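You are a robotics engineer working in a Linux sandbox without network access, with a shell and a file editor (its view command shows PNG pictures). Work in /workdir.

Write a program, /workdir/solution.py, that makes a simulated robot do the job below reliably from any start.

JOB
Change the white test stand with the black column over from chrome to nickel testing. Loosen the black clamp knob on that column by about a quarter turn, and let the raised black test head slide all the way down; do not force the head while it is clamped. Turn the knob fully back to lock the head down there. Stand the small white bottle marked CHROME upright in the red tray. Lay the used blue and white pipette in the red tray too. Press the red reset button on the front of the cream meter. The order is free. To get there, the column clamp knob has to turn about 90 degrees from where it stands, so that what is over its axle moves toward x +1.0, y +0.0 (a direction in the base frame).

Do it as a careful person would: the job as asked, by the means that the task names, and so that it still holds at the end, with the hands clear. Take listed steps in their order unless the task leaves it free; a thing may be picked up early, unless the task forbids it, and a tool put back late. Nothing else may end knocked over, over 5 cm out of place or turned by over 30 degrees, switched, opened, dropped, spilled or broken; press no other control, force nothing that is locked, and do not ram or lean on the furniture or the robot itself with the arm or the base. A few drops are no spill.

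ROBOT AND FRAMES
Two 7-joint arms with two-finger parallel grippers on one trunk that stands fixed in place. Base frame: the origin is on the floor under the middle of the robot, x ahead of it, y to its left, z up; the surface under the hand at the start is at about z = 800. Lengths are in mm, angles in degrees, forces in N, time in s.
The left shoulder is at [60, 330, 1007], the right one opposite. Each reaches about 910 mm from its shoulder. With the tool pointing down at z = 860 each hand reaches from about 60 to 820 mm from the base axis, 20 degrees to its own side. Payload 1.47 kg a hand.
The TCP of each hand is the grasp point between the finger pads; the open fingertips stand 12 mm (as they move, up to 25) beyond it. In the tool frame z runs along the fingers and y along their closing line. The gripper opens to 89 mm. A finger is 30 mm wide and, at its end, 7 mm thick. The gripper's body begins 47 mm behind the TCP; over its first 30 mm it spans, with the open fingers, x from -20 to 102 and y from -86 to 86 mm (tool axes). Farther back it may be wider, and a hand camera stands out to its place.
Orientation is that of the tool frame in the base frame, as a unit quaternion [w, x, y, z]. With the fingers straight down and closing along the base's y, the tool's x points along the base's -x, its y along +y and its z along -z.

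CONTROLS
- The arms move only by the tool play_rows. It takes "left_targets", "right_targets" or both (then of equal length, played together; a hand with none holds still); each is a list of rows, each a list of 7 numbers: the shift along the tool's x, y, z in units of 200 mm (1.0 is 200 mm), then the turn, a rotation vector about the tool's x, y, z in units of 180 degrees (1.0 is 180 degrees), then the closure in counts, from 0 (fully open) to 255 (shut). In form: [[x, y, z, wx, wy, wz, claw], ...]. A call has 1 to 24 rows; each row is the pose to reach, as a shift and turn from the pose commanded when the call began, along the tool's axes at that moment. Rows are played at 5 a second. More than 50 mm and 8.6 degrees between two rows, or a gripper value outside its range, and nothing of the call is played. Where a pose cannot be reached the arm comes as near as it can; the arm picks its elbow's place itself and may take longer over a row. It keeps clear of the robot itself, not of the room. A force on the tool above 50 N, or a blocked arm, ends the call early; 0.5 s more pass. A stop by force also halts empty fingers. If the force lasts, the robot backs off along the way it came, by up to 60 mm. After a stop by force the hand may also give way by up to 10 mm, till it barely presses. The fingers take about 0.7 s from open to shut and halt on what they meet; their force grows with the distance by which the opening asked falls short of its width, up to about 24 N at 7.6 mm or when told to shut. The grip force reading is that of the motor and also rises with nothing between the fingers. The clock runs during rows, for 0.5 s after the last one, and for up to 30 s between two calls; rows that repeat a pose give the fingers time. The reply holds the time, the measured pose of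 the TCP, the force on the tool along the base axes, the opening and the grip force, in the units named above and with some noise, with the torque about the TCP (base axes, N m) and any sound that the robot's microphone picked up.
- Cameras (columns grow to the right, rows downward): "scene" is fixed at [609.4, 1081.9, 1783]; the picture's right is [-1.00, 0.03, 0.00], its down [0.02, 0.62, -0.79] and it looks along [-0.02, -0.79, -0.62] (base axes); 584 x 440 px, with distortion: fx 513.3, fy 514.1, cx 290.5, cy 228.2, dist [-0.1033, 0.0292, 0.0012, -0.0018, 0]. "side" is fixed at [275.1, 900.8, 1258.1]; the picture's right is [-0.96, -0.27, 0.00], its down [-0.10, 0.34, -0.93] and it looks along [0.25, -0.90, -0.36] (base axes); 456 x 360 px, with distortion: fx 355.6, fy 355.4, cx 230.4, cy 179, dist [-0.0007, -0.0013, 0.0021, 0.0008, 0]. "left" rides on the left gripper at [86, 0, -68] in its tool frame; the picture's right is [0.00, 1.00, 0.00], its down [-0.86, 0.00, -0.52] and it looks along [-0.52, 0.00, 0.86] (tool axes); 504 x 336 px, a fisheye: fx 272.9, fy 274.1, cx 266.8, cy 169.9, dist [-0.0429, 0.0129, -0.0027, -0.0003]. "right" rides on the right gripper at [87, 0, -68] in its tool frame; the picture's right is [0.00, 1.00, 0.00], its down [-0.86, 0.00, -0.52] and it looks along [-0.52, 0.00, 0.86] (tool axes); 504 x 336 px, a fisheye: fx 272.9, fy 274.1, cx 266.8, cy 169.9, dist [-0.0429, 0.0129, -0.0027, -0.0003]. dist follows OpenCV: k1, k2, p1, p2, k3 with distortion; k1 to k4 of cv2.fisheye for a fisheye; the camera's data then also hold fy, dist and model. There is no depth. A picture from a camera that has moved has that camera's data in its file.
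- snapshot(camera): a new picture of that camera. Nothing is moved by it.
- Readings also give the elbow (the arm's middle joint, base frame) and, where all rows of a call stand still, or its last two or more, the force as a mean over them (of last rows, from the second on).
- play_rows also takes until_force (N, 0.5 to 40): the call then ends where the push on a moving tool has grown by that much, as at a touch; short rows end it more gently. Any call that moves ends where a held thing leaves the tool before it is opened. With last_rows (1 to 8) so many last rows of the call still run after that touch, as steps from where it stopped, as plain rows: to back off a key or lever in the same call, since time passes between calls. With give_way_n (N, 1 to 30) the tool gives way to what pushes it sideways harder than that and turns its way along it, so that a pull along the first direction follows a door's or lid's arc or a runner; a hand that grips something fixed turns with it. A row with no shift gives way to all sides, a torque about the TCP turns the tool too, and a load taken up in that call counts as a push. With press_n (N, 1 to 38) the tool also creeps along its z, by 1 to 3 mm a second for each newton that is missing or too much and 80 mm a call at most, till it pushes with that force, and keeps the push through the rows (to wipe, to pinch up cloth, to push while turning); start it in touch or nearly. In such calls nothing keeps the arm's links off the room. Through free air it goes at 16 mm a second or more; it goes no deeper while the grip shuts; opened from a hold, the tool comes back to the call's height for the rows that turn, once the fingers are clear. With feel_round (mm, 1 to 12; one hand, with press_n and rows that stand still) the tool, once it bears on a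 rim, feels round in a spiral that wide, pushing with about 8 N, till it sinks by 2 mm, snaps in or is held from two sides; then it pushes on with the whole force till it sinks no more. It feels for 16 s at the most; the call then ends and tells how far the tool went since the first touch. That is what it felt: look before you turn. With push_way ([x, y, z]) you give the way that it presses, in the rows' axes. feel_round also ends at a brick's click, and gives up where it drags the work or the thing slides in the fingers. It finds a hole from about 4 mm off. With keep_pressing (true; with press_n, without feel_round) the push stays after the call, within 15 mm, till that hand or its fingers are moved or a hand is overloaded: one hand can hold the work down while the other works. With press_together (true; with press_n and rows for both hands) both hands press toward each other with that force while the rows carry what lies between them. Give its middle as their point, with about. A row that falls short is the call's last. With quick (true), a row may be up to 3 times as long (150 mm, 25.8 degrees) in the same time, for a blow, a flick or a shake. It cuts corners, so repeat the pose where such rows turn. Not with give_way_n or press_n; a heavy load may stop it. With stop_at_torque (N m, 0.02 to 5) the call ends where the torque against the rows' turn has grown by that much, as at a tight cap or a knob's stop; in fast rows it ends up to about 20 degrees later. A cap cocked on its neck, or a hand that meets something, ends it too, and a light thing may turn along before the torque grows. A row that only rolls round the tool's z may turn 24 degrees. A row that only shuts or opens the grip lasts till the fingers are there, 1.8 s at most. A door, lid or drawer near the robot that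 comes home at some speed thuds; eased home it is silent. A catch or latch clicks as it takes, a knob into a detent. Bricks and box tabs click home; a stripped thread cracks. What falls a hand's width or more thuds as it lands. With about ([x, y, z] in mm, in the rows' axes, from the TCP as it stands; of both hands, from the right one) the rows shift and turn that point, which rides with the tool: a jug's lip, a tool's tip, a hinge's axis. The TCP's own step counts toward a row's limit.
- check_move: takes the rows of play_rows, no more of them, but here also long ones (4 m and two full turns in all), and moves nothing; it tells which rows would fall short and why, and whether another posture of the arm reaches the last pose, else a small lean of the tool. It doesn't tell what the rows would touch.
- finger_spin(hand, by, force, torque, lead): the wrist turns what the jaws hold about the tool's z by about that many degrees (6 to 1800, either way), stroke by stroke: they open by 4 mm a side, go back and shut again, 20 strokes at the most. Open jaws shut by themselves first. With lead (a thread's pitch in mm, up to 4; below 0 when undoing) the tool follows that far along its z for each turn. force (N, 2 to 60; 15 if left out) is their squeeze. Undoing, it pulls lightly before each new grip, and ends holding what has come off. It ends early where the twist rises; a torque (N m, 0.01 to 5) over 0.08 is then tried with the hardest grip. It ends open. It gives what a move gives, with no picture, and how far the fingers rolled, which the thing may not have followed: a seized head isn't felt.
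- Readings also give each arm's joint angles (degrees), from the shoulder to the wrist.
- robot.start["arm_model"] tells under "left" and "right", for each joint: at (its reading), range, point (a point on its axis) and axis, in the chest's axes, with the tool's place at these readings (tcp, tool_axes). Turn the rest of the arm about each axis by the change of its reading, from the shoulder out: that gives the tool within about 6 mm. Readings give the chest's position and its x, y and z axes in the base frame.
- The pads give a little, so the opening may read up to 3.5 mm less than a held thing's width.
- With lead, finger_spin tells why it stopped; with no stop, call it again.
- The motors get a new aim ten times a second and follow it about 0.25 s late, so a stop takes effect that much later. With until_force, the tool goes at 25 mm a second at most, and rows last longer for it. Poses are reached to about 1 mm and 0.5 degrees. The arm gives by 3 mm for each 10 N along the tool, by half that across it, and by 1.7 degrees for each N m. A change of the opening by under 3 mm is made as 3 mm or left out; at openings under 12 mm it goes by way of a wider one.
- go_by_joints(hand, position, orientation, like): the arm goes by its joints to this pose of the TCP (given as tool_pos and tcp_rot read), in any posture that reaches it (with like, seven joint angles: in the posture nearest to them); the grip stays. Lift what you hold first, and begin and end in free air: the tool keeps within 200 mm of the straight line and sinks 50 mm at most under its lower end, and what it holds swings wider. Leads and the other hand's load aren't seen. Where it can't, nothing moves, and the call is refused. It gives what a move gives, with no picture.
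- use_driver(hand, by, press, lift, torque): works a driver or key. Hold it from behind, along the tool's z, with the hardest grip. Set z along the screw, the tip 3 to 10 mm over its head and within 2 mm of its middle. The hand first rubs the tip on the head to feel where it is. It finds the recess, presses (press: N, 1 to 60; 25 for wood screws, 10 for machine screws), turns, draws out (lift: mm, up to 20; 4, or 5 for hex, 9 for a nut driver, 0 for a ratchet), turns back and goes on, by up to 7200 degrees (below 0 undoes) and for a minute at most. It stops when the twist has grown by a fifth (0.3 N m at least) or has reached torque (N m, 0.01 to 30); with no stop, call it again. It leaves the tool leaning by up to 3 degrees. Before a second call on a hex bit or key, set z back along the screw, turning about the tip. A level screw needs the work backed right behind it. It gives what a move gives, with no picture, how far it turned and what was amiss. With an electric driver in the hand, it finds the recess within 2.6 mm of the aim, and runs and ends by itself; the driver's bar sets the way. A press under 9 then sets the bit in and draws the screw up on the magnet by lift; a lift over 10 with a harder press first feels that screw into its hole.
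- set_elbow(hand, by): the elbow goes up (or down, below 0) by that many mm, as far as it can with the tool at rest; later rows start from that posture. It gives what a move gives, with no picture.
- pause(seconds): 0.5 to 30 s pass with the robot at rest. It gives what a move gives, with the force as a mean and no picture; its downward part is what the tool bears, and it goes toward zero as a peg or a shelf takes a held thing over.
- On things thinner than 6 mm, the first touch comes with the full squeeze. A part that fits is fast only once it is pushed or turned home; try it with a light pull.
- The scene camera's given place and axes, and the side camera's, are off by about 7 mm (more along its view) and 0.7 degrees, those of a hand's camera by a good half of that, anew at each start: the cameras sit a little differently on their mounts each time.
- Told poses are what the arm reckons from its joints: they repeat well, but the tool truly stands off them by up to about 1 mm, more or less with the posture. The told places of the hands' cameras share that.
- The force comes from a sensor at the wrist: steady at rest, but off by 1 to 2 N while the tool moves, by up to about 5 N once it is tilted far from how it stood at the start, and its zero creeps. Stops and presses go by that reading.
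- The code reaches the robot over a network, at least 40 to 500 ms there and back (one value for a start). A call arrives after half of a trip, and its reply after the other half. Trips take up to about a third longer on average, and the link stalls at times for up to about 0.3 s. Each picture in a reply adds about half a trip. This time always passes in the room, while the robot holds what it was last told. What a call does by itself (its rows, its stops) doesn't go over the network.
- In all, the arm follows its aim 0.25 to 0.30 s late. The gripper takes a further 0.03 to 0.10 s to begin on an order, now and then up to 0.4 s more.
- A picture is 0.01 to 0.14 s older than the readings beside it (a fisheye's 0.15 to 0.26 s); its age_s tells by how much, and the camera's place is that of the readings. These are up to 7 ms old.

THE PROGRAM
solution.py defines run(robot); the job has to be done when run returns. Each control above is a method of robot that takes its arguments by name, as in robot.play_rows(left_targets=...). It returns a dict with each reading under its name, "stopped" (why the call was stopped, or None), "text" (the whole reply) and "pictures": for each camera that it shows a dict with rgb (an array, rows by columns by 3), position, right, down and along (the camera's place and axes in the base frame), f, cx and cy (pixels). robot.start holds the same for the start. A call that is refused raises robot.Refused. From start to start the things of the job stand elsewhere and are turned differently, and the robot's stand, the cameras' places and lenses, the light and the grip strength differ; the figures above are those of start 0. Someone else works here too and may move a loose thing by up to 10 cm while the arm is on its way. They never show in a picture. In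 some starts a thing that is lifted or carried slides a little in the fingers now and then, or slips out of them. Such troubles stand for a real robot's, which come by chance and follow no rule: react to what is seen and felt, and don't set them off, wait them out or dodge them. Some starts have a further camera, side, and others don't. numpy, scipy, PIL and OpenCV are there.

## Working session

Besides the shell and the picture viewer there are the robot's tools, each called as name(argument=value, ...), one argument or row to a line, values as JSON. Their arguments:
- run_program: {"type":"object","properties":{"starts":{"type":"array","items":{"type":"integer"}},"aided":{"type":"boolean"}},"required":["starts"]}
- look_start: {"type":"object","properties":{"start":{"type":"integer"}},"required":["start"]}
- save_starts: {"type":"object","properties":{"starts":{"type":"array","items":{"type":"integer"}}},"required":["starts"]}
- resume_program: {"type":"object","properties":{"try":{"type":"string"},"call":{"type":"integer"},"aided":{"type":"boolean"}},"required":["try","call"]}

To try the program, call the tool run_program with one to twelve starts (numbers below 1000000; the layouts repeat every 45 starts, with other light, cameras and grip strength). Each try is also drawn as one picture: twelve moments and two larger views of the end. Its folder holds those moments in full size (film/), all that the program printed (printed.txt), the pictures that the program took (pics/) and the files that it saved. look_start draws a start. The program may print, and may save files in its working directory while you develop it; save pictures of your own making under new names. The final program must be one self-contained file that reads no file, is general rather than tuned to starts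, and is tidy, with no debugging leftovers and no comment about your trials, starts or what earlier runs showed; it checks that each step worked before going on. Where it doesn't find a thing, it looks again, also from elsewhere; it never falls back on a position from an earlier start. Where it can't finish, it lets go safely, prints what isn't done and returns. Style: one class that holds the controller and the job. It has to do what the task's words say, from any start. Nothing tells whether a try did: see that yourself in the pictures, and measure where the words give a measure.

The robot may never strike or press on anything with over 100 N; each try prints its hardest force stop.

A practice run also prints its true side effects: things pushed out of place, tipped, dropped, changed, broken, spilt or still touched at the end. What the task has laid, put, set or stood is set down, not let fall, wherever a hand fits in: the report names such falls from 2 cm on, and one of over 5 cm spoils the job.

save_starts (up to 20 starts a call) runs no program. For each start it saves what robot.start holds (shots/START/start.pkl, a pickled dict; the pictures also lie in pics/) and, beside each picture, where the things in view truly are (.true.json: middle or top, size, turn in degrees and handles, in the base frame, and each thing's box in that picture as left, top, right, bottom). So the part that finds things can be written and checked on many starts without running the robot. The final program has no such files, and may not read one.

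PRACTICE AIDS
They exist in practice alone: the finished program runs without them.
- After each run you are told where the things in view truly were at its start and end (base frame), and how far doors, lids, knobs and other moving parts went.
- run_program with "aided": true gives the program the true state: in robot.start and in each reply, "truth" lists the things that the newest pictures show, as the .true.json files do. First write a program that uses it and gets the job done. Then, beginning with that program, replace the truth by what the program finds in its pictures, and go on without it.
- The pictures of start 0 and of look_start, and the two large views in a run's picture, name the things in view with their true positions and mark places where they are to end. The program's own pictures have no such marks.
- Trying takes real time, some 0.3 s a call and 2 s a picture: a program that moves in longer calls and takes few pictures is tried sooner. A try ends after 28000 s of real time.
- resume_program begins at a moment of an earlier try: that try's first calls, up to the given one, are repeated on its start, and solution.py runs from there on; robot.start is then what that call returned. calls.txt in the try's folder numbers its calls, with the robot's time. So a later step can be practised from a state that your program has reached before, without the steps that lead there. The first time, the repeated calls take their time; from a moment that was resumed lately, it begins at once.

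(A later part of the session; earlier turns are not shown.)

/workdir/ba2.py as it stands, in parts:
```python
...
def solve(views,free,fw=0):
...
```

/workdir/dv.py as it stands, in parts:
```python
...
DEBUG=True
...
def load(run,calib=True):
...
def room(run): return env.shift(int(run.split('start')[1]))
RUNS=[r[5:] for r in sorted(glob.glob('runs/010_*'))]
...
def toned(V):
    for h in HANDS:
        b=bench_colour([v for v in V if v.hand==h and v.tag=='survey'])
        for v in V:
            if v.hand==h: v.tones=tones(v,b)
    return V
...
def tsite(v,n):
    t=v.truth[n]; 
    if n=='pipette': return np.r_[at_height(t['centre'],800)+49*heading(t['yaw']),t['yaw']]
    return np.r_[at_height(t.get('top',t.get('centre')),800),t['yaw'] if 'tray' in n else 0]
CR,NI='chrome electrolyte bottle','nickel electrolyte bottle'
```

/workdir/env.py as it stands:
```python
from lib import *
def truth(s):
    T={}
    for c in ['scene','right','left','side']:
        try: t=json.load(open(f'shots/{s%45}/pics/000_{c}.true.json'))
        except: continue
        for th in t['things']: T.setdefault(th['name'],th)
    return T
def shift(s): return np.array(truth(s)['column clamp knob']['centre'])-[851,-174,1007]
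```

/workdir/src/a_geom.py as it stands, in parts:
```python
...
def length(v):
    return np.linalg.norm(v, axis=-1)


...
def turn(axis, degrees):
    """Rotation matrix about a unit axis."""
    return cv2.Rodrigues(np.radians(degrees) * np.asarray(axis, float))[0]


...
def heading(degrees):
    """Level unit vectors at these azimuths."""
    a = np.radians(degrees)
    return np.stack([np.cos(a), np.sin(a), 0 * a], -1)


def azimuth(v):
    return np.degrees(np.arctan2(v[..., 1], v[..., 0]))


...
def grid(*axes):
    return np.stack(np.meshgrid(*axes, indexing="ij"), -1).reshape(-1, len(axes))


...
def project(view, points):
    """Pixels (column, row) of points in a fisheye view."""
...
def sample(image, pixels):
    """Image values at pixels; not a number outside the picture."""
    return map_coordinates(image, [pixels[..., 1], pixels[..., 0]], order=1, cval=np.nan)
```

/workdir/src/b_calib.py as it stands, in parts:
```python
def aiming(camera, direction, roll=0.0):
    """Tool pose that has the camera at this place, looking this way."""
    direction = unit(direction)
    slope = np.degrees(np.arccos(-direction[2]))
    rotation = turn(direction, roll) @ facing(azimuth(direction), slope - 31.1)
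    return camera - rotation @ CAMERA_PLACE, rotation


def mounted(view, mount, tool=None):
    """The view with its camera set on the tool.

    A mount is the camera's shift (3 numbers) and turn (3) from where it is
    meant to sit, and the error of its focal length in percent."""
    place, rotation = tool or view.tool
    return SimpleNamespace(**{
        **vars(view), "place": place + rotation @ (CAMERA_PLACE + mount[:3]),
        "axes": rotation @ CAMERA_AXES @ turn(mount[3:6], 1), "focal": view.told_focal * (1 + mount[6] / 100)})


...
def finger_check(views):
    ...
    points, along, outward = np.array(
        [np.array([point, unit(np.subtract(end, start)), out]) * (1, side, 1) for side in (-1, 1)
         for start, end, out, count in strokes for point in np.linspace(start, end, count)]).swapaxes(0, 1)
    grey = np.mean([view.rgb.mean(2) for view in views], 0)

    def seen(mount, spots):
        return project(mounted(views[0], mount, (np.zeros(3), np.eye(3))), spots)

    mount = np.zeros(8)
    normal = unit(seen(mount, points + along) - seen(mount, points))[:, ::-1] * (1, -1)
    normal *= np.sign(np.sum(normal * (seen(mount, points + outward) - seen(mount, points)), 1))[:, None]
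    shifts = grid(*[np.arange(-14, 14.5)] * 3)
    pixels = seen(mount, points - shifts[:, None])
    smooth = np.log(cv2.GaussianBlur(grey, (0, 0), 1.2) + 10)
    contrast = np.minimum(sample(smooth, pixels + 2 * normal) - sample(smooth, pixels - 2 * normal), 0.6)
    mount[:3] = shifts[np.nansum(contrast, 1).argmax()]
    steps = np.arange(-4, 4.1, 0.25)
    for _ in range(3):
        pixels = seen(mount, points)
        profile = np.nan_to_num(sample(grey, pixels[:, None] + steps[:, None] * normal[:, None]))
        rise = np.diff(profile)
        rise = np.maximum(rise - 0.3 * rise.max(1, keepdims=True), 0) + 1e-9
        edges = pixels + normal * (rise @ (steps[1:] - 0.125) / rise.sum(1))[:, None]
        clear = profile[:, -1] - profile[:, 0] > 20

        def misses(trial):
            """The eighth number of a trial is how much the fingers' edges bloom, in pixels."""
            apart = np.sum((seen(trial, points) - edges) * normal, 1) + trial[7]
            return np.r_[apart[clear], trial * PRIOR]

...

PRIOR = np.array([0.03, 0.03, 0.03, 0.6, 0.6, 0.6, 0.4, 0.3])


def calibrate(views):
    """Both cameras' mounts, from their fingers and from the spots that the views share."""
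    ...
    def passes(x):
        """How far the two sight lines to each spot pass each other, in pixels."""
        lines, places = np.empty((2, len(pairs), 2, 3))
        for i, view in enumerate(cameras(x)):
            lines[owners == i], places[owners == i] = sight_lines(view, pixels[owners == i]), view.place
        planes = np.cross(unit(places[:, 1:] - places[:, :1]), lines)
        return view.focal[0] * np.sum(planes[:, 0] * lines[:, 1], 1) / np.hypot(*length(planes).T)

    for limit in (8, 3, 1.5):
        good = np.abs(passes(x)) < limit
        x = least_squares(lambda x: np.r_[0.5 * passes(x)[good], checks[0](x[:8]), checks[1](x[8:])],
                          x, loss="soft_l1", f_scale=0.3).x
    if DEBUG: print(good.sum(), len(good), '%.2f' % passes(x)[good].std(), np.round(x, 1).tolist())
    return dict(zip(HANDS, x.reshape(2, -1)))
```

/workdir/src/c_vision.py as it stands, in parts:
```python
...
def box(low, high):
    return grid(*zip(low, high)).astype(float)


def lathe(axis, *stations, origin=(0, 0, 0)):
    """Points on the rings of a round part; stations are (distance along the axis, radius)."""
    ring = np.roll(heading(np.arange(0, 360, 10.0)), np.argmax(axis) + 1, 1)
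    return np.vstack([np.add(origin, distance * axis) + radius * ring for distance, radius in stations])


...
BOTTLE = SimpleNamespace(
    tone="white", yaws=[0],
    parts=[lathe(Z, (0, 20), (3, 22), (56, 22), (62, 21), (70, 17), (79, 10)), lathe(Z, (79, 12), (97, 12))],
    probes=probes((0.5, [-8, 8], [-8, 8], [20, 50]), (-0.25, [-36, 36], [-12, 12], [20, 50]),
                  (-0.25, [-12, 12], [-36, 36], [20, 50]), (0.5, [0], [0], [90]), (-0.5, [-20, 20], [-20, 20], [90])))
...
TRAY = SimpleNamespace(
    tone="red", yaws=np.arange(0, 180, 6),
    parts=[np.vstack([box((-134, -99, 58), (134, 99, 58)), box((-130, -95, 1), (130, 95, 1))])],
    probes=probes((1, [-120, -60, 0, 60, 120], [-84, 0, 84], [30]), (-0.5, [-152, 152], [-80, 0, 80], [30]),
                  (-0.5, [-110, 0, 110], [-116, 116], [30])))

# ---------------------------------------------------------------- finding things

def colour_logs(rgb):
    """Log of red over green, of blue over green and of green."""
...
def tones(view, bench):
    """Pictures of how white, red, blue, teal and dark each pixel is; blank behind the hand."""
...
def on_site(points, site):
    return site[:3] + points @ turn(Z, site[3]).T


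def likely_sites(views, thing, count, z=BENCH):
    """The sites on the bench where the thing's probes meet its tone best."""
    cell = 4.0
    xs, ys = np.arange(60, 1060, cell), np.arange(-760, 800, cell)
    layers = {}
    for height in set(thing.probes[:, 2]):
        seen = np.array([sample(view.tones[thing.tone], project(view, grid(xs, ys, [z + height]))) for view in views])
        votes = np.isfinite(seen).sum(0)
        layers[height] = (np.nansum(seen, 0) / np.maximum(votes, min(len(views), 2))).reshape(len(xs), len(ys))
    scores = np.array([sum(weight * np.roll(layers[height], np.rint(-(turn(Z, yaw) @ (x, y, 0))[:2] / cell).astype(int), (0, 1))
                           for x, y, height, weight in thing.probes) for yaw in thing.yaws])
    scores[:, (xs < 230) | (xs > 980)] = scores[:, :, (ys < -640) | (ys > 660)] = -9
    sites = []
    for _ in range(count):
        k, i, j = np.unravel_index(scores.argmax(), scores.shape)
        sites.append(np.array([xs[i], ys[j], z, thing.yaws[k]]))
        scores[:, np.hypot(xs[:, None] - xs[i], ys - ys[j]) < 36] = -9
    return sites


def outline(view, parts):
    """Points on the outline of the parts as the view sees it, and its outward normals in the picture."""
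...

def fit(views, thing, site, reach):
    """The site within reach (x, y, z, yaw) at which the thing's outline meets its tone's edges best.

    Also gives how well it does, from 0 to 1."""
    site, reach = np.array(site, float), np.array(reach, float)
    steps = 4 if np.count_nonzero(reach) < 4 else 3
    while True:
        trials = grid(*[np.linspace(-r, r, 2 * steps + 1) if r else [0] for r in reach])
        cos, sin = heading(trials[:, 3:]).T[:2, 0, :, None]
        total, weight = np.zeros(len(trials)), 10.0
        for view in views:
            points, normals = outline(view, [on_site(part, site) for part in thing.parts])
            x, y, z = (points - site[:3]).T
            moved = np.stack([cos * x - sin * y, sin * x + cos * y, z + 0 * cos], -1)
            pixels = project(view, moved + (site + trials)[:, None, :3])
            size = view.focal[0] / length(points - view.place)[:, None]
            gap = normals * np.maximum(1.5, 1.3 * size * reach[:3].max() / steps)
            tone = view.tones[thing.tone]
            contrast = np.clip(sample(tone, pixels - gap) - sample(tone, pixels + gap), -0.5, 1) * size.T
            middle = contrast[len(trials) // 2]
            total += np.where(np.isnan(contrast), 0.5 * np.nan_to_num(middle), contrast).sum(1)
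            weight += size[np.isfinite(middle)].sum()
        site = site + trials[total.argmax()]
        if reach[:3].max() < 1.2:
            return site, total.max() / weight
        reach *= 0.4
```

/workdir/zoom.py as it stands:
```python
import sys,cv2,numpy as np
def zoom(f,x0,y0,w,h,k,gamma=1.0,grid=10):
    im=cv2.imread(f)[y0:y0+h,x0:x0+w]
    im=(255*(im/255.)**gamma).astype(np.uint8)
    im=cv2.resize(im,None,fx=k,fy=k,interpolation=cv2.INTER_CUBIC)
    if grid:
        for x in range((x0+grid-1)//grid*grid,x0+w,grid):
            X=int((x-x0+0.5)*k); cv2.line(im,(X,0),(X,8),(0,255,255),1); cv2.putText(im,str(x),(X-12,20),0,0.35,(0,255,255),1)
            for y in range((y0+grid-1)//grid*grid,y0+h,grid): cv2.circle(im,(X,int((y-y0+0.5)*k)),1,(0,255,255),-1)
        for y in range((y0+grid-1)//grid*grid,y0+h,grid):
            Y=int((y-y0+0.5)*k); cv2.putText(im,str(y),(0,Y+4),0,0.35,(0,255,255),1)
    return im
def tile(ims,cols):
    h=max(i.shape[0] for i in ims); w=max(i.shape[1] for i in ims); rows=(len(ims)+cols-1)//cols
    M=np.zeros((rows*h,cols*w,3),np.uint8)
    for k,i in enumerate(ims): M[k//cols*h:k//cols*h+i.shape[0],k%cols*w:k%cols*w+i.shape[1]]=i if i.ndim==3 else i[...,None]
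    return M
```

```bash
cd /workdir/src && python3 - <<'E'
s=open('c_vision.py').read()
s=s.replace('''

# ---------------------------------------------------------------- finding things''','''BEAKER = SimpleNamespace(
    tone="white", yaws=[0], parts=[lathe(Z, (0, 23), (63, 28))],
    probes=probes((1, [-20, 0, 20], [-20, 0, 20], [20, 50]), (-1, [-44, 44], [-16, 16], [20, 50])))
PANEL = SimpleNamespace(
    tone="teal", yaws=np.arange(-20, 21, 4),
    parts=[np.array([(0.13 * (z - 59), y, z) for y in (-42, 218) for z in (43.5, 93)])],
    probes=probes((1, [0], np.arange(-40, 220, 16), [50, 68, 86]), (-0.4, [0], [-58, 234], [50, 68, 86]),
                  (-0.6, [-40, 40], [0, 90, 180], [68])))
BUTTON = SimpleNamespace(tone="red", parts=[lathe(X, (0, 3.7), (6, 3.7))])
HEAD = SimpleNamespace(
    tone="dark", yaws=[-12, 0, 12],
    parts=[lathe(Y, (-4.5, 10), (2.5, 10)), box((-19.5, -50, -22), (18.5, -14, 18.5)),
           lathe(Z, (-75, 6.5), (85, 6.5), origin=(0, -31, 0)), box((-120, -56, -8), (0, -53, 9)),
           lathe(Y, (-115, 31), (-66, 31), origin=(-125.5, 0, 21))],
    probes=probes((1, [0], [-31], [-120, -60, 0, 60]), (-0.5, [0], [-55, -7], [-120, -60, 60]),
                  (1, [-140, -110], [-104, -76], [0]), (-1, [-125], [-140, -28], [0]), (-0.5, [0], [20], [0])))


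# ---------------------------------------------------------------- finding things''')
s=s.replace("(xs > 980)","(xs > 930)")
open('c_vision.py','w').write(s)
E
cd /workdir; sed -i "s/+49\*heading/+46.5*heading/" dv.py; cat > t7.py <<'E'
from dv import *
np.set_printoptions(precision=1)
for r in RUNS:
    V=toned(load(r)); S=[v for v in V if v.tag=='survey']; t=time.time(); d=room(r)
    out=[]
    for s in likely_sites(S,BEAKER,7):
        f,q=fit(S,BEAKER,s,(10,10,0,0)); out.append('%.2f%s'%(q,(f[:2]-d[:2]).astype(int)))
    print(r,*out)
    for th,T,reach,z in ((PANEL,np.r_[d+[628.2,-7.3,800],-1.7],(14,14,0,5),800),(HEAD,np.r_[d+[851,-173,1007],0],(16,16,16,8),1007),(TRAY,tsite(V[-1],'reject tray'),(24,24,0,8),800)):
        out=[]
        for s in likely_sites(S,th,2,z):
            f,q=fit(S,th,s,reach); e=f-T; e[3]=(e[3]+90)%180-90; out.append('%.2f%s'%(q,e))
        print('    ',*out,end=' |')
    print()
    K=[v for v in V if v.tag=='knob']; T=np.r_[d+[851,-173,1007],0]
    for sel in ([0,1],[0,1,2],[1,2],[0,1,2,3]):
        f,q=fit([K[i] for i in sel],HEAD,T+[4,-5,3,2],(8,8,8,4)); print('    K %.2f'%q,f-T,end='')
    T=np.r_[d+[619,-7,860.5],0]; f,q=fit([v for v in V if v.tag=='button']+S,BUTTON,T+[3,-2,2,0],(6,6,6,0)); print('  B %.2f'%q,f-T,'%.1fs'%(time.time()-t))
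E
python3 t7.py
```

```text
010_start52 0.55[ 499 -547] 0.23[ 508 -567] 0.37[ 493 -536] 0.49[ 535 -446] 0.09[ 636 -260] 0.37[ 555 -281] 0.10[ 644 -176]
     0.49[0.2 1.1 0.  0.1] 0.39[ 0.9 21.2  0.   0.2] |     0.60[ 19.   -1.3 -10.7   0.8] 0.59[13.7 -0.7 -8.4  0.2] |     0.70[-1.  -0.   0.   0.4] 0.35[ 28.3  39.6   0.  -89.2] |
    K 0.75 [-0.1 -0.5 -0.8  0.8]    K 0.82 [-0.3  0.6  0.3 -0.3]    K 0.81 [-3.9  2.7  0.3  3.5]    K 0.85 [ 0.9  0.1  0.3 -1.3]  B 0.50 [ 2.4  0.1 -1.6  0. ] 8.6s
010_start56 0.44[ 407 -485] 0.35[ 533 -445] 0.08[ 638 -222] 0.21[ 411 -511] 0.29[ 554 -279] 0.24[ 407 -472] 0.15[ 638 -183]
     0.34[-0.9  0.4  0.  -0. ] 0.25[ 0.6 48.3  0.   0.1] |     0.48[ 3.  -1.5 -0.8 -2. ] 0.49[ 2.9 -1.3 -0.9 -1.9] |     0.65[ 0.2 -0.1  0.   0. ] 0.41[-31.8  37.2   0.  -89.7] |
    K 0.77 [-0.3 -2.  -2.9  2.2]    K 0.83 [-2.3  0.7 -0.8  2.2]    K 0.85 [-3.7  1.4 -0.7  3.5]    K 0.87 [-1.   0.2 -0.5  0. ]  B 0.55 [ 1.9 -0.5 -1.   0. ] 9.6s
010_start71 0.46[ 545 -562] 0.41[ 544 -558] 0.09[ 626 -266] 0.20[ 560 -593] 0.32[ 555 -282] 0.37[ 534 -446] 0.08[ 644 -197]
     0.38[1.5 0.  0.  0.5] 0.29[ 2.  46.5  0.   0.4] |     0.52[ 9.3 -2.6 -1.4 -6.2] 0.31[-5.  28.7 -5.1  8.5] |     0.69[ 1.  -0.2  0.  -0.2] 0.31[ 33.5 -36.3   0.   89.9] |
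    K 0.78 [-0.4 -0.2 -0.6  0.8]    K 0.83 [-0.8  0.9  0.2  0.8]    K 0.87 [ 0.   1.   0.5 -1.1]    K 0.84 [-0.6  1.1  0.5  0. ]  B 0.48 [ 2.4 -0.5 -0.6  0. ] 7.4s
010_start75 0.44[ 412 -421] 0.47[ 534 -446] 0.40[ 552 -279] 0.45[ 539 -384] 0.08[ 639 -264] 0.10[ 637 -195] 0.21[ 412 -404]
     0.39[-1.5  0.4  0.  -0.3] 0.31[ 0.1 46.7  0.  -0. ] |     0.52[ 5.  -1.6 -6.1 -0.3] 0.52[ 3.7 -0.3 -5.6  0.5] |     0.75[ 0.2 -1.6  0.   0. ] 0.25[-40.6 -28.2   0.   89.8] |
    K 0.79 [-0.7  0.3 -1.2  0.8]    K 0.83 [-1.   1.1 -0.5  0.9]    K 0.84 [-2.6  2.4 -0.4  2.2]    K 0.85 [-0.3  1.  -0.4 -0.3]  B 0.51 [ 1.7 -0.1 -1.   0. ] 7.6s
010_start80 0.54[ 557 -580] 0.25[ 562 -595] 0.35[ 556 -279] 0.38[ 536 -446] 0.19[ 548 -556] 0.09[ 640 -248] 0.05[ 523 -400]
     0.35[-0.3  0.6  0.   0.1] 0.28[ 1.5 58.8  0.   0.5] |     0.45[11.4 -0.4 -1.7 -5.9] 0.18[110.7  81.7 -23.4  13.9] |     0.70[ 0.6 -1.1  0.  -0.1] 0.70[ 0.6 -1.1  0.  -0.1] |
    K 0.74 [-1.2 -0.1 -0.8  2.2]    K 0.82 [ 0.1 -1.1 -0.8  0.8]    K 0.86 [ 0.1 -1.1 -0.7  0.5]    K 0.83 [ 0.3 -1.1 -0.7  0.3]  B 0.49 [ 2.8 -0.7 -0.8  0. ] 8.2s
010_start83 0.26[ 519 -112] 0.08[ 640 -262] 0.29[ 554 -280] 0.29[ 534 -445] 0.28[ 534 -442] 0.09[ 639 -182] 0.24[374 142]
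     0.40[-1.5 -0.5  0.  -0.1] 0.33[-0.4 22.4  0.   0.2] |     0.48[ 25.7  -6.2 -15.   -1.7] 0.51[ 20.6  -2.5 -14.3   0.8] |     0.73[-0.2 -1.   0.  -0.1] 0.31[ 29.4 -38.2   0.  -89.9] |
    K 0.77 [-0.2  0.5 -0.9  0.8]    K 0.84 [-0.1  0.3 -0.8  0.8]    K 0.87 [-1.9  1.5 -0.8  2.2]    K 0.84 [-2.3  1.9 -0.7  2.2]  B 0.55 [ 2.1 -0.3 -1.6  0. ] 7.8s
010_start86 0.37[ 558 -548] 0.07[ 619 -263] 0.20[ 569 -567] 0.09[ 642 -195] 0.17[ 549 -536] 0.10[ 645 -182] 0.28[ 556 -280]
     0.40[ 2.8 -0.2  0.   0.5] 0.29[ 3.6 47.   0.   0.6] |     0.46[ 4.3 -1.5 -3.2 -1.2] 0.16[ -51.4 -555.7  -10.5    2.1] |     0.72[ 1.7 -0.1  0.   0.3] 0.72[ 1.7 -0.2  0.   0.2] |
    K 0.79 [-0.6  0.2 -0.6  0.8]    K 0.82 [-0.9  0.8 -0.5  1.1]    K 0.86 [-0.2  0.5 -0.3 -0. ]    K 0.85 [-1.2  1.2 -0.2  0.8]  B 0.51 [ 3.3 -0.1 -0.6  0. ] 7.7s
010_start89 0.10[ 642 -260] 0.28[ 387 -216] 0.25[ 638 -103] 0.13[ 640 -176] 0.12[ 640 -183] 0.32[ 643 -286] 0.40[ 534 -446]
     0.41[-1.7 -0.1  0.  -0.4] 0.30[ 0.  49.1  0.  -0.2] |     0.46[ 9.5 -1.7 -0.9 -7.2] 0.54[ 23.9  -5.7 -14.5   1.3] |     0.74[ 0.1 -1.   0.  -0.1] 0.34[ 35.   33.7   0.  -89.8] |
    K 0.76 [ 0.3 -1.  -0.4  0.9]    K 0.82 [ 0.2 -0.1  0.5  0.1]    K 0.84 [ 0.2  0.   0.5 -0. ]    K 0.82 [-0.3  0.1  0.5  0.4]  B 0.44 [ 2.4 -0.3 -0.4  0. ] 7.7s
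```

```bash
cd /workdir/src && python3 - <<'E'
s=open('c_vision.py').read()
a=s.index('def fit(')
s=s[:a]+'''def fit(views, thing, site, reach):
    """The site at which the thing's outline lies on the edges of its tone, and how well, from 0 to 1.

    The reach tells how far to search in x, y, z and yaw; where it is 0 the site is kept."""
    site, reach = np.array(site, float), np.array(reach, float)
    free = np.eye(4)[reach > 0]

    def outlines():
        for view in views:
            points, normals = outline(view, [on_site(part, site) for part in thing.parts])
            shown = np.isfinite(sample(view.tones[thing.tone], project(view, points)))
            scale = view.focal[0] / length(points[shown] - view.place)
            yield view, view.tones[thing.tone], points[shown] - site[:3], normals[shown], scale

    def pixels_of(view, points, changes):
        (x, y, z), (cos, sin, _) = points.T, heading(changes[:, 3]).T[..., None]
        turned = np.stack([cos * x - sin * y, sin * x + cos * y, z + 0 * cos], -1)
        return project(view, turned + (site + changes)[:, None, :3])

    def agreement(changes, slack):
        total, weight = np.zeros(len(changes)), 10.0
        for view, tone, points, normals, scale in outlines():
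            pixels, gap = pixels_of(view, points, changes), normals * np.maximum(1.5, slack * scale)[:, None]
            contrast = np.clip(sample(tone, pixels - gap) - sample(tone, pixels + gap), -0.5, 1)
            total, weight = total + np.nan_to_num(contrast) @ scale, weight + scale.sum()
        return total / weight

    span = reach
    while span[:3].max() > 5:
        changes = grid(*[np.linspace(-r, r, 7) if r else [0] for r in span])
        site = site + changes[agreement(changes, span[:3].max() / 2.5).argmax()]
        span = span / 2
    for _ in range(4):
        slopes, misses, weights = [], [], []
        for view, tone, points, normals, scale in outlines():
            pixels, *nudged = pixels_of(view, points, np.vstack([np.zeros(4), free]))
            offsets, strength = edge_offsets(-tone, pixels, normals)
            slopes.append(np.sum((nudged - pixels) * normals, -1).T)
            misses.append(offsets)
            weights.append(np.clip(strength, 0, 1))
        slopes, misses, weights = np.vstack(slopes), np.concatenate(misses), np.concatenate(weights)
        step = np.zeros(len(free))
        for _ in range(6):
            trust = slopes.T * weights / (1 + (slopes @ step - misses) ** 2)
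            step = np.linalg.solve(trust @ slopes + 0.05 * np.eye(len(free)), trust @ misses)
        site = site + np.clip(step, -4, 4) @ free
    return site, agreement(np.zeros((1, 4)), 0)[0]

'''
a=s.index('BEAKER ='); b=s.index('PANEL =')
s=s[:a]+'PLATE = SimpleNamespace(tone="white", parts=[box((-239, -147, 22), (24, 91, 36))])\n'+s[b:]
s=s.replace("lathe(X, (0, 3.7), (6, 3.7))","lathe(X, (0, 3.7), (4, 3.7))")
open('c_vision.py','w').write(s)
s=open('b_calib.py').read()
s=s.replace('''def aiming(''','''def edge_offsets(image, pixels, normals):
    """How far along each normal the image rises most steeply, within 4 pixels, and by how much it rises."""
    steps = np.arange(-4, 4.1, 0.25)
    profile = sample(image, pixels[:, None] + steps[:, None] * normals[:, None])
    rise = np.nan_to_num(np.diff(profile))
    peak = np.maximum(rise - 0.4 * rise.max(1, keepdims=True), 0) + 1e-9
    return peak @ (steps[1:] - 0.125) / peak.sum(1), np.sum(rise * (peak > 1e-9), 1)


def aiming(''')
a=s.index('    steps = np.arange(-4, 4.1, 0.25)\n    for _ in range(3)'); b=s.index('        def misses(')
s=s[:a]+'''    for _ in range(3):
        offsets, strength = edge_offsets(grey, seen(mount, points), normal)
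        edges, clear = seen(mount, points) + normal * offsets[:, None], strength > 15

'''+s[b:]
s=s.replace('''    A mount is the camera's shift (3 numbers) and turn (3) from where it is
    meant to sit, and the error of its focal length in percent."""''','''    A mount is the camera's shift and turn (three numbers each) from where it is meant to sit."""''')
s=s.replace('''turn(mount[3:6], 1), "focal": view.told_focal * (1 + mount[6] / 100)})''','''turn(mount[3:6], 1)})''')
s=s.replace("np.zeros(8)","np.zeros(7)").replace("trial[7]","trial[6]").replace("eighth","seventh").replace("x[:8]","x[:7]").replace("x[8:]","x[7:]")
s=s.replace("trial * PRIOR]","trial * (0.03, 0.03, 0.03, 0.6, 0.6, 0.6, 0.3)]").replace("PRIOR = np.array([0.03, 0.03, 0.03, 0.6, 0.6, 0.6, 0.4, 0.3])\n\n\n","")
s=s.replace("    if DEBUG: print(good.sum(), len(good), '%.2f' % passes(x)[good].std(), np.round(x, 1).tolist())\n","")
open('b_calib.py','w').write(s)
E
cd /workdir; cat > t9.py <<'E'
from dv import *
D=[]
for r in RUNS:
    V=toned(load(r,2)); D+=[(v,room(r)+[851,-173,800]) for v in V[1:2]+V[5:9]]
P=dict(x0=-239,x1=24,y0=-147,y1=91,z0=22,z1=36,a=0)
def score(p):
    t=0; p=SimpleNamespace(**p)
    for v,K in D:
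        pts,n=outline(v,[on_site(box((p.x0,p.y0,p.z0),(p.x1,p.y1,p.z1)),np.r_[K,p.a/4])]); u=project(v,pts); c=np.clip(sample(v.tones['white'],u-1.5*n)-sample(v.tones['white'],u+1.5*n),-.5,1.5)
        if np.isfinite(c).sum()>20: t+=np.nanmean(c)
    return t/len(D)
best=score(P)
for step in (4,2,1):
    for k in list(P)*2:
        for sg in (1,-1):
            while True:
                Q=dict(P); Q[k]+=sg*step; s=score(Q)
                if s>best+3e-4: P,best=Q,s
                else: break
    print(round(best,3),P)
ims=[]
for r in RUNS:
    V=toned(load(r)); S=[v for v in V if v.tag=='survey']
    xs,ys=np.arange(200,900,4.),np.arange(-660,660,4.)
    m=np.array([sample(v.tones['white'],project(v,grid(xs,ys,[835]))) for v in S]); m=np.nansum(m,0)/np.maximum(2,np.isfinite(m).sum(0))
    m=m.reshape(len(xs),-1)[::-1,::-1]; im=cv2.cvtColor(np.clip(m*200,0,255).astype(np.uint8),cv2.COLOR_GRAY2BGR); im[...,2][m>.45]=255; ims.append(im)
cv2.imwrite('v/a.png',tile(ims,4))
E
python3 t9.py
```

```text
0.567 {'x0': -235, 'x1': 20, 'y0': -139, 'y1': 95, 'z0': 26, 'z1': 36, 'a': 0}
0.573 {'x0': -235, 'x1': 20, 'y0': -141, 'y1': 95, 'z0': 26, 'z1': 36, 'a': 0}
0.577 {'x0': -235, 'x1': 20, 'y0': -140, 'y1': 94, 'z0': 27, 'z1': 37, 'a': 0}
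```

View /workdir/v/a.png

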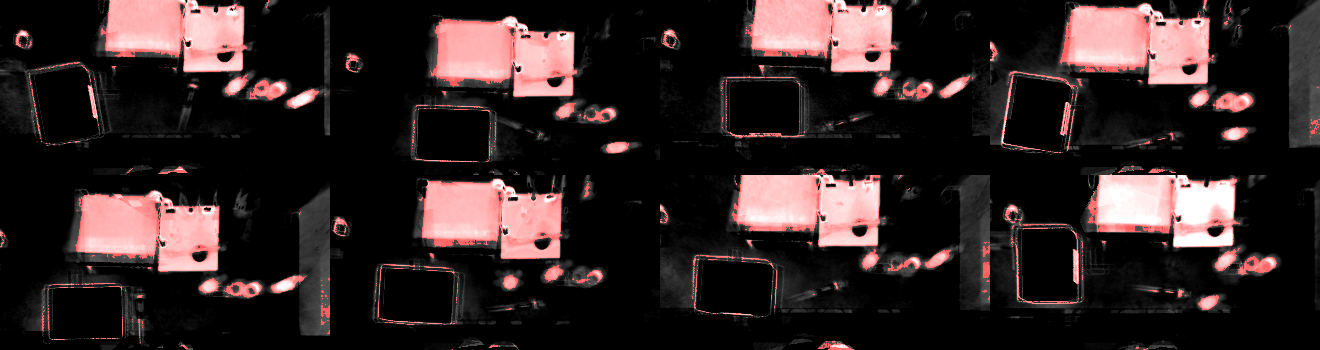

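```bash
cd /workdir/src && sed -i 's/box((-239, -147, 22), (24, 91, 36))/box((-235, -140, 26), (20, 94, 36))/' c_vision.py && cat > c_xlabel.py <<'E'

# ---------------------------------------------------------------- reading a bottle's label

DOTS = 4.0
ROUND = np.arange(-276, 276) / DOTS
UP = np.arange(52 * DOTS, 16 * DOTS, -1) / DOTS
LETTER_WIDTHS = dict(zip("ABCEFGHIKLMNORSTUY12o. ", (
    72, 67, 72, 67, 61, 78, 78, 39, 78, 67, 94, 72, 78, 72, 56, 67, 72, 72, 50, 50, 50, 25, 25)))
COMMON_LINES = (("ELECTROLYTE SOLUTION", 59, 44.7, 3.1), ("IONBURY REAGENTS", 57, 30.2, 3.7),
                ("IRRITANT", 28.6, 23.5, 3.9))
METAL_LINES = {"chrome": ("No. 1 FOR CHROME", 42.6, 38.7, 3.0), "nickel": ("No. 2 FOR NICKEL", 42.6, 38.7, 3.2)}


def ink(image):
    """Keeps the detail that has the size of the letters' strokes."""
    image = image.astype(np.float32)
    return cv2.GaussianBlur(image, (0, 0), 0.3 * DOTS) - cv2.GaussianBlur(image, (0, 0), 1.5 * DOTS)


def lettering(*lines):
    """The unrolled label with these lines (text, width, height on the bottle, height of the letters)."""
    sheet = np.zeros((len(UP), len(ROUND)), np.float32)
    for text, width, z, size in lines:
        marks = np.cumsum([0] + [LETTER_WIDTHS[letter] for letter in text])
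        marks = np.rint((width * (marks / marks[-1] - 0.5) - ROUND[0]) * DOTS).astype(int)
        top, rows = round((UP[0] - z - size / 2) * DOTS), round(size * DOTS)
        for letter, left, right in zip(text, marks, marks[1:]):
            if letter.isupper():
                glyph = cv2.putText(np.zeros((90, 90), np.uint8), letter, (10, 70), cv2.FONT_HERSHEY_TRIPLEX, 2, 255, 4)
                x, y, w, h = cv2.boundingRect(glyph)
                sheet[top:top + rows, left:right - 1] = cv2.resize(
                    glyph[y:y + h, x:x + w], (right - 1 - left, rows), interpolation=cv2.INTER_AREA)
    return sheet


def read_label(view, site):
    """Which metal the bottle's label names, if that can be read, and the azimuth of that word, if the label shows."""
    toward = azimuth(view.place - site[:3])
    around = ROUND[np.abs(ROUND) < 19]
    skin = site[:3] + 22 * heading(toward + np.degrees(around / 22)) + UP[:, None, None] * Z
    seen = ink(-np.nan_to_num(sample(np.log(view.rgb.mean(2) + 6), project(view, skin))))
    seen = np.clip(seen, *np.percentile(seen, (2, 98)))
    common = np.pad(ink(lettering(*COMMON_LINES)), ((12, 12), (0, 0)))
    match = cv2.matchTemplate(common, seen, cv2.TM_CCORR)
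    match /= length(seen.ravel()) * np.sqrt(cv2.matchTemplate(common ** 2, np.ones_like(seen), cv2.TM_CCORR) + 2e6)
    row, column = np.unravel_index(match.argmax(), match.shape)
    middle = ROUND[column + len(around) // 2]
    rows = np.flatnonzero(np.abs(UP - 38.7) < 2.8)
    columns = np.flatnonzero((ROUND > -1) & (ROUND < 22) & (np.abs(ROUND - middle) < 17))
    scores = {}
    if len(columns) > 14 * DOTS:
        for metal, line in METAL_LINES.items():
            word = ink(lettering(line))[np.ix_(rows, columns)]
            near = seen[max(0, rows[0] + 12 - row - 3):rows[-1] + 12 - row + 4,
                        columns[0] - column - 4:columns[-1] - column + 5]
            scores[metal] = cv2.matchTemplate(near, word, cv2.TM_CCOEFF_NORMED).max()
    return match.max(), toward + np.degrees((10.5 - middle) / 22), scores

E
cd /workdir; cat > t10.py <<'E'
from dv import *
for r in RUNS:
    V=toned(load(r)); out=[]
    for v in V:
        if v.tag[:3] in ('lab','top'):
            i=int(v.tag[-1]); n=(NI,CR)[i]; s,q=fit([v],BOTTLE,tsite(v,n)+[3,-2,0,0],(8,8,0,0)); m,az,sc=read_label(v,s)
            e=(az-(v.truth[n]['yaw']-90+27)+180)%360-180; a,b=(sc.get(k,0) for k in (('nickel','chrome'),('chrome','nickel'))[i])
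            out.append('%s %.2f %4d %.2f/%.2f'%(v.tag[0],m,e,a,b))
    print(r[-2:],' | '.join(out))
cv2.imwrite('v/a.png',cv2.resize(np.vstack([lettering(*COMMON_LINES,METAL_LINES[k])[:,130:420] for k in METAL_LINES]),None,fx=2,fy=2))
E
python3 t10.py
```

```text
Traceback (most recent call last):
  File "/workdir/t10.py", line 6, in <module>
    i=int(v.tag[-1]); n=(NI,CR)[i]; s,q=fit([v],BOTTLE,tsite(v,n)+[3,-2,0,0],(8,8,0,0)); m,az,sc=read_label(v,s)
                                                                                                 ~~~~~~~~~~^^^^^
  File "src/c_xlabel.py", line 44, in read_label
    match = cv2.matchTemplate(common, seen, cv2.TM_CCORR)
cv2.error: OpenCV(4.12.0) /io/opencv/modules/imgproc/src/templmatch.cpp:1168: error: (-215:Assertion failed) (depth == CV_8U || depth == CV_32F) && type == _templ.type() && _img.dims() <= 2 in function 'matchTemplate'
```

```bash
cd /workdir; sed -i 's/seen = np.clip(seen, \*np.percentile(seen, (2, 98)))/seen = np.clip(seen, *np.percentile(seen, (2, 98))).astype(np.float32)/' src/c_xlabel.py; python3 t10.py
```

```text
52 t 0.14    1 0.00/0.00 | t 0.14   -3 0.00/0.00 | l 0.61    0 0.82/0.39 | l 0.60    0 0.81/0.44 | l 0.49    0 0.71/0.41 | l 0.60    0 0.81/0.43 | l 0.58    0 0.82/0.37 | l 0.49    0 0.69/0.37
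56 t 0.09  -30 0.00/0.00 | t 0.08    3 0.00/0.00 | l 0.60    0 0.79/0.47 | l 0.54    0 0.76/0.43 | l 0.44    0 0.65/0.42 | l 0.59    0 0.78/0.43 | l 0.54    0 0.77/0.40 | l 0.45    0 0.63/0.44
71 t 0.10    1 0.00/0.00 | t 0.21    0 0.00/0.00 | l 0.62    0 0.85/0.49 | l 0.60    0 0.79/0.43 | l 0.53    0 0.69/0.40 | l 0.60    0 0.84/0.32 | l 0.58    0 0.82/0.34 | l 0.50    0 0.75/0.40
75 t 0.12    3 0.00/0.00 | t 0.14   -1 0.18/0.15 | l 0.60    0 0.81/0.45 | l 0.56    0 0.77/0.46 | l 0.47    0 0.68/0.41 | l 0.60    0 0.77/0.41 | l 0.56    0 0.78/0.45 | l 0.46    0 0.68/0.39
80 t 0.13    2 0.00/0.00 | l 0.61    0 0.83/0.45 | l 0.59    0 0.80/0.47 | l 0.49    0 0.72/0.37 | l 0.59    0 0.84/0.38 | l 0.59    0 0.80/0.41 | l 0.49    0 0.69/0.39
83 t 0.12    2 0.00/0.00 | t 0.17    1 0.00/0.00 | l 0.63    0 0.85/0.46 | l 0.59    0 0.82/0.42 | l 0.52    0 0.73/0.43 | l 0.64    0 0.82/0.39 | l 0.61    0 0.83/0.35 | l 0.50    0 0.71/0.42
86 t 0.24    3 0.00/0.00 | t 0.21   -1 0.28/0.23 | l 0.62    0 0.82/0.42 | l 0.63    0 0.82/0.42 | l 0.51    0 0.73/0.45 | l 0.59    0 0.79/0.39 | l 0.51   -1 0.72/0.32
89 t 0.16    2 0.00/0.00 | t 0.05  153 0.13/0.21 | l 0.62    0 0.83/0.42 | l 0.59    0 0.79/0.47 | l 0.49    0 0.70/0.41 | l 0.61    1 0.79/0.46 | l 0.57    0 0.80/0.41 | l 0.48    0 0.71/0.39[ WARN:0@4.850] global loadsave.cpp:1063 imwrite_ Unsupported depth image for selected encoder is fallbacked to CV_8U.
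```

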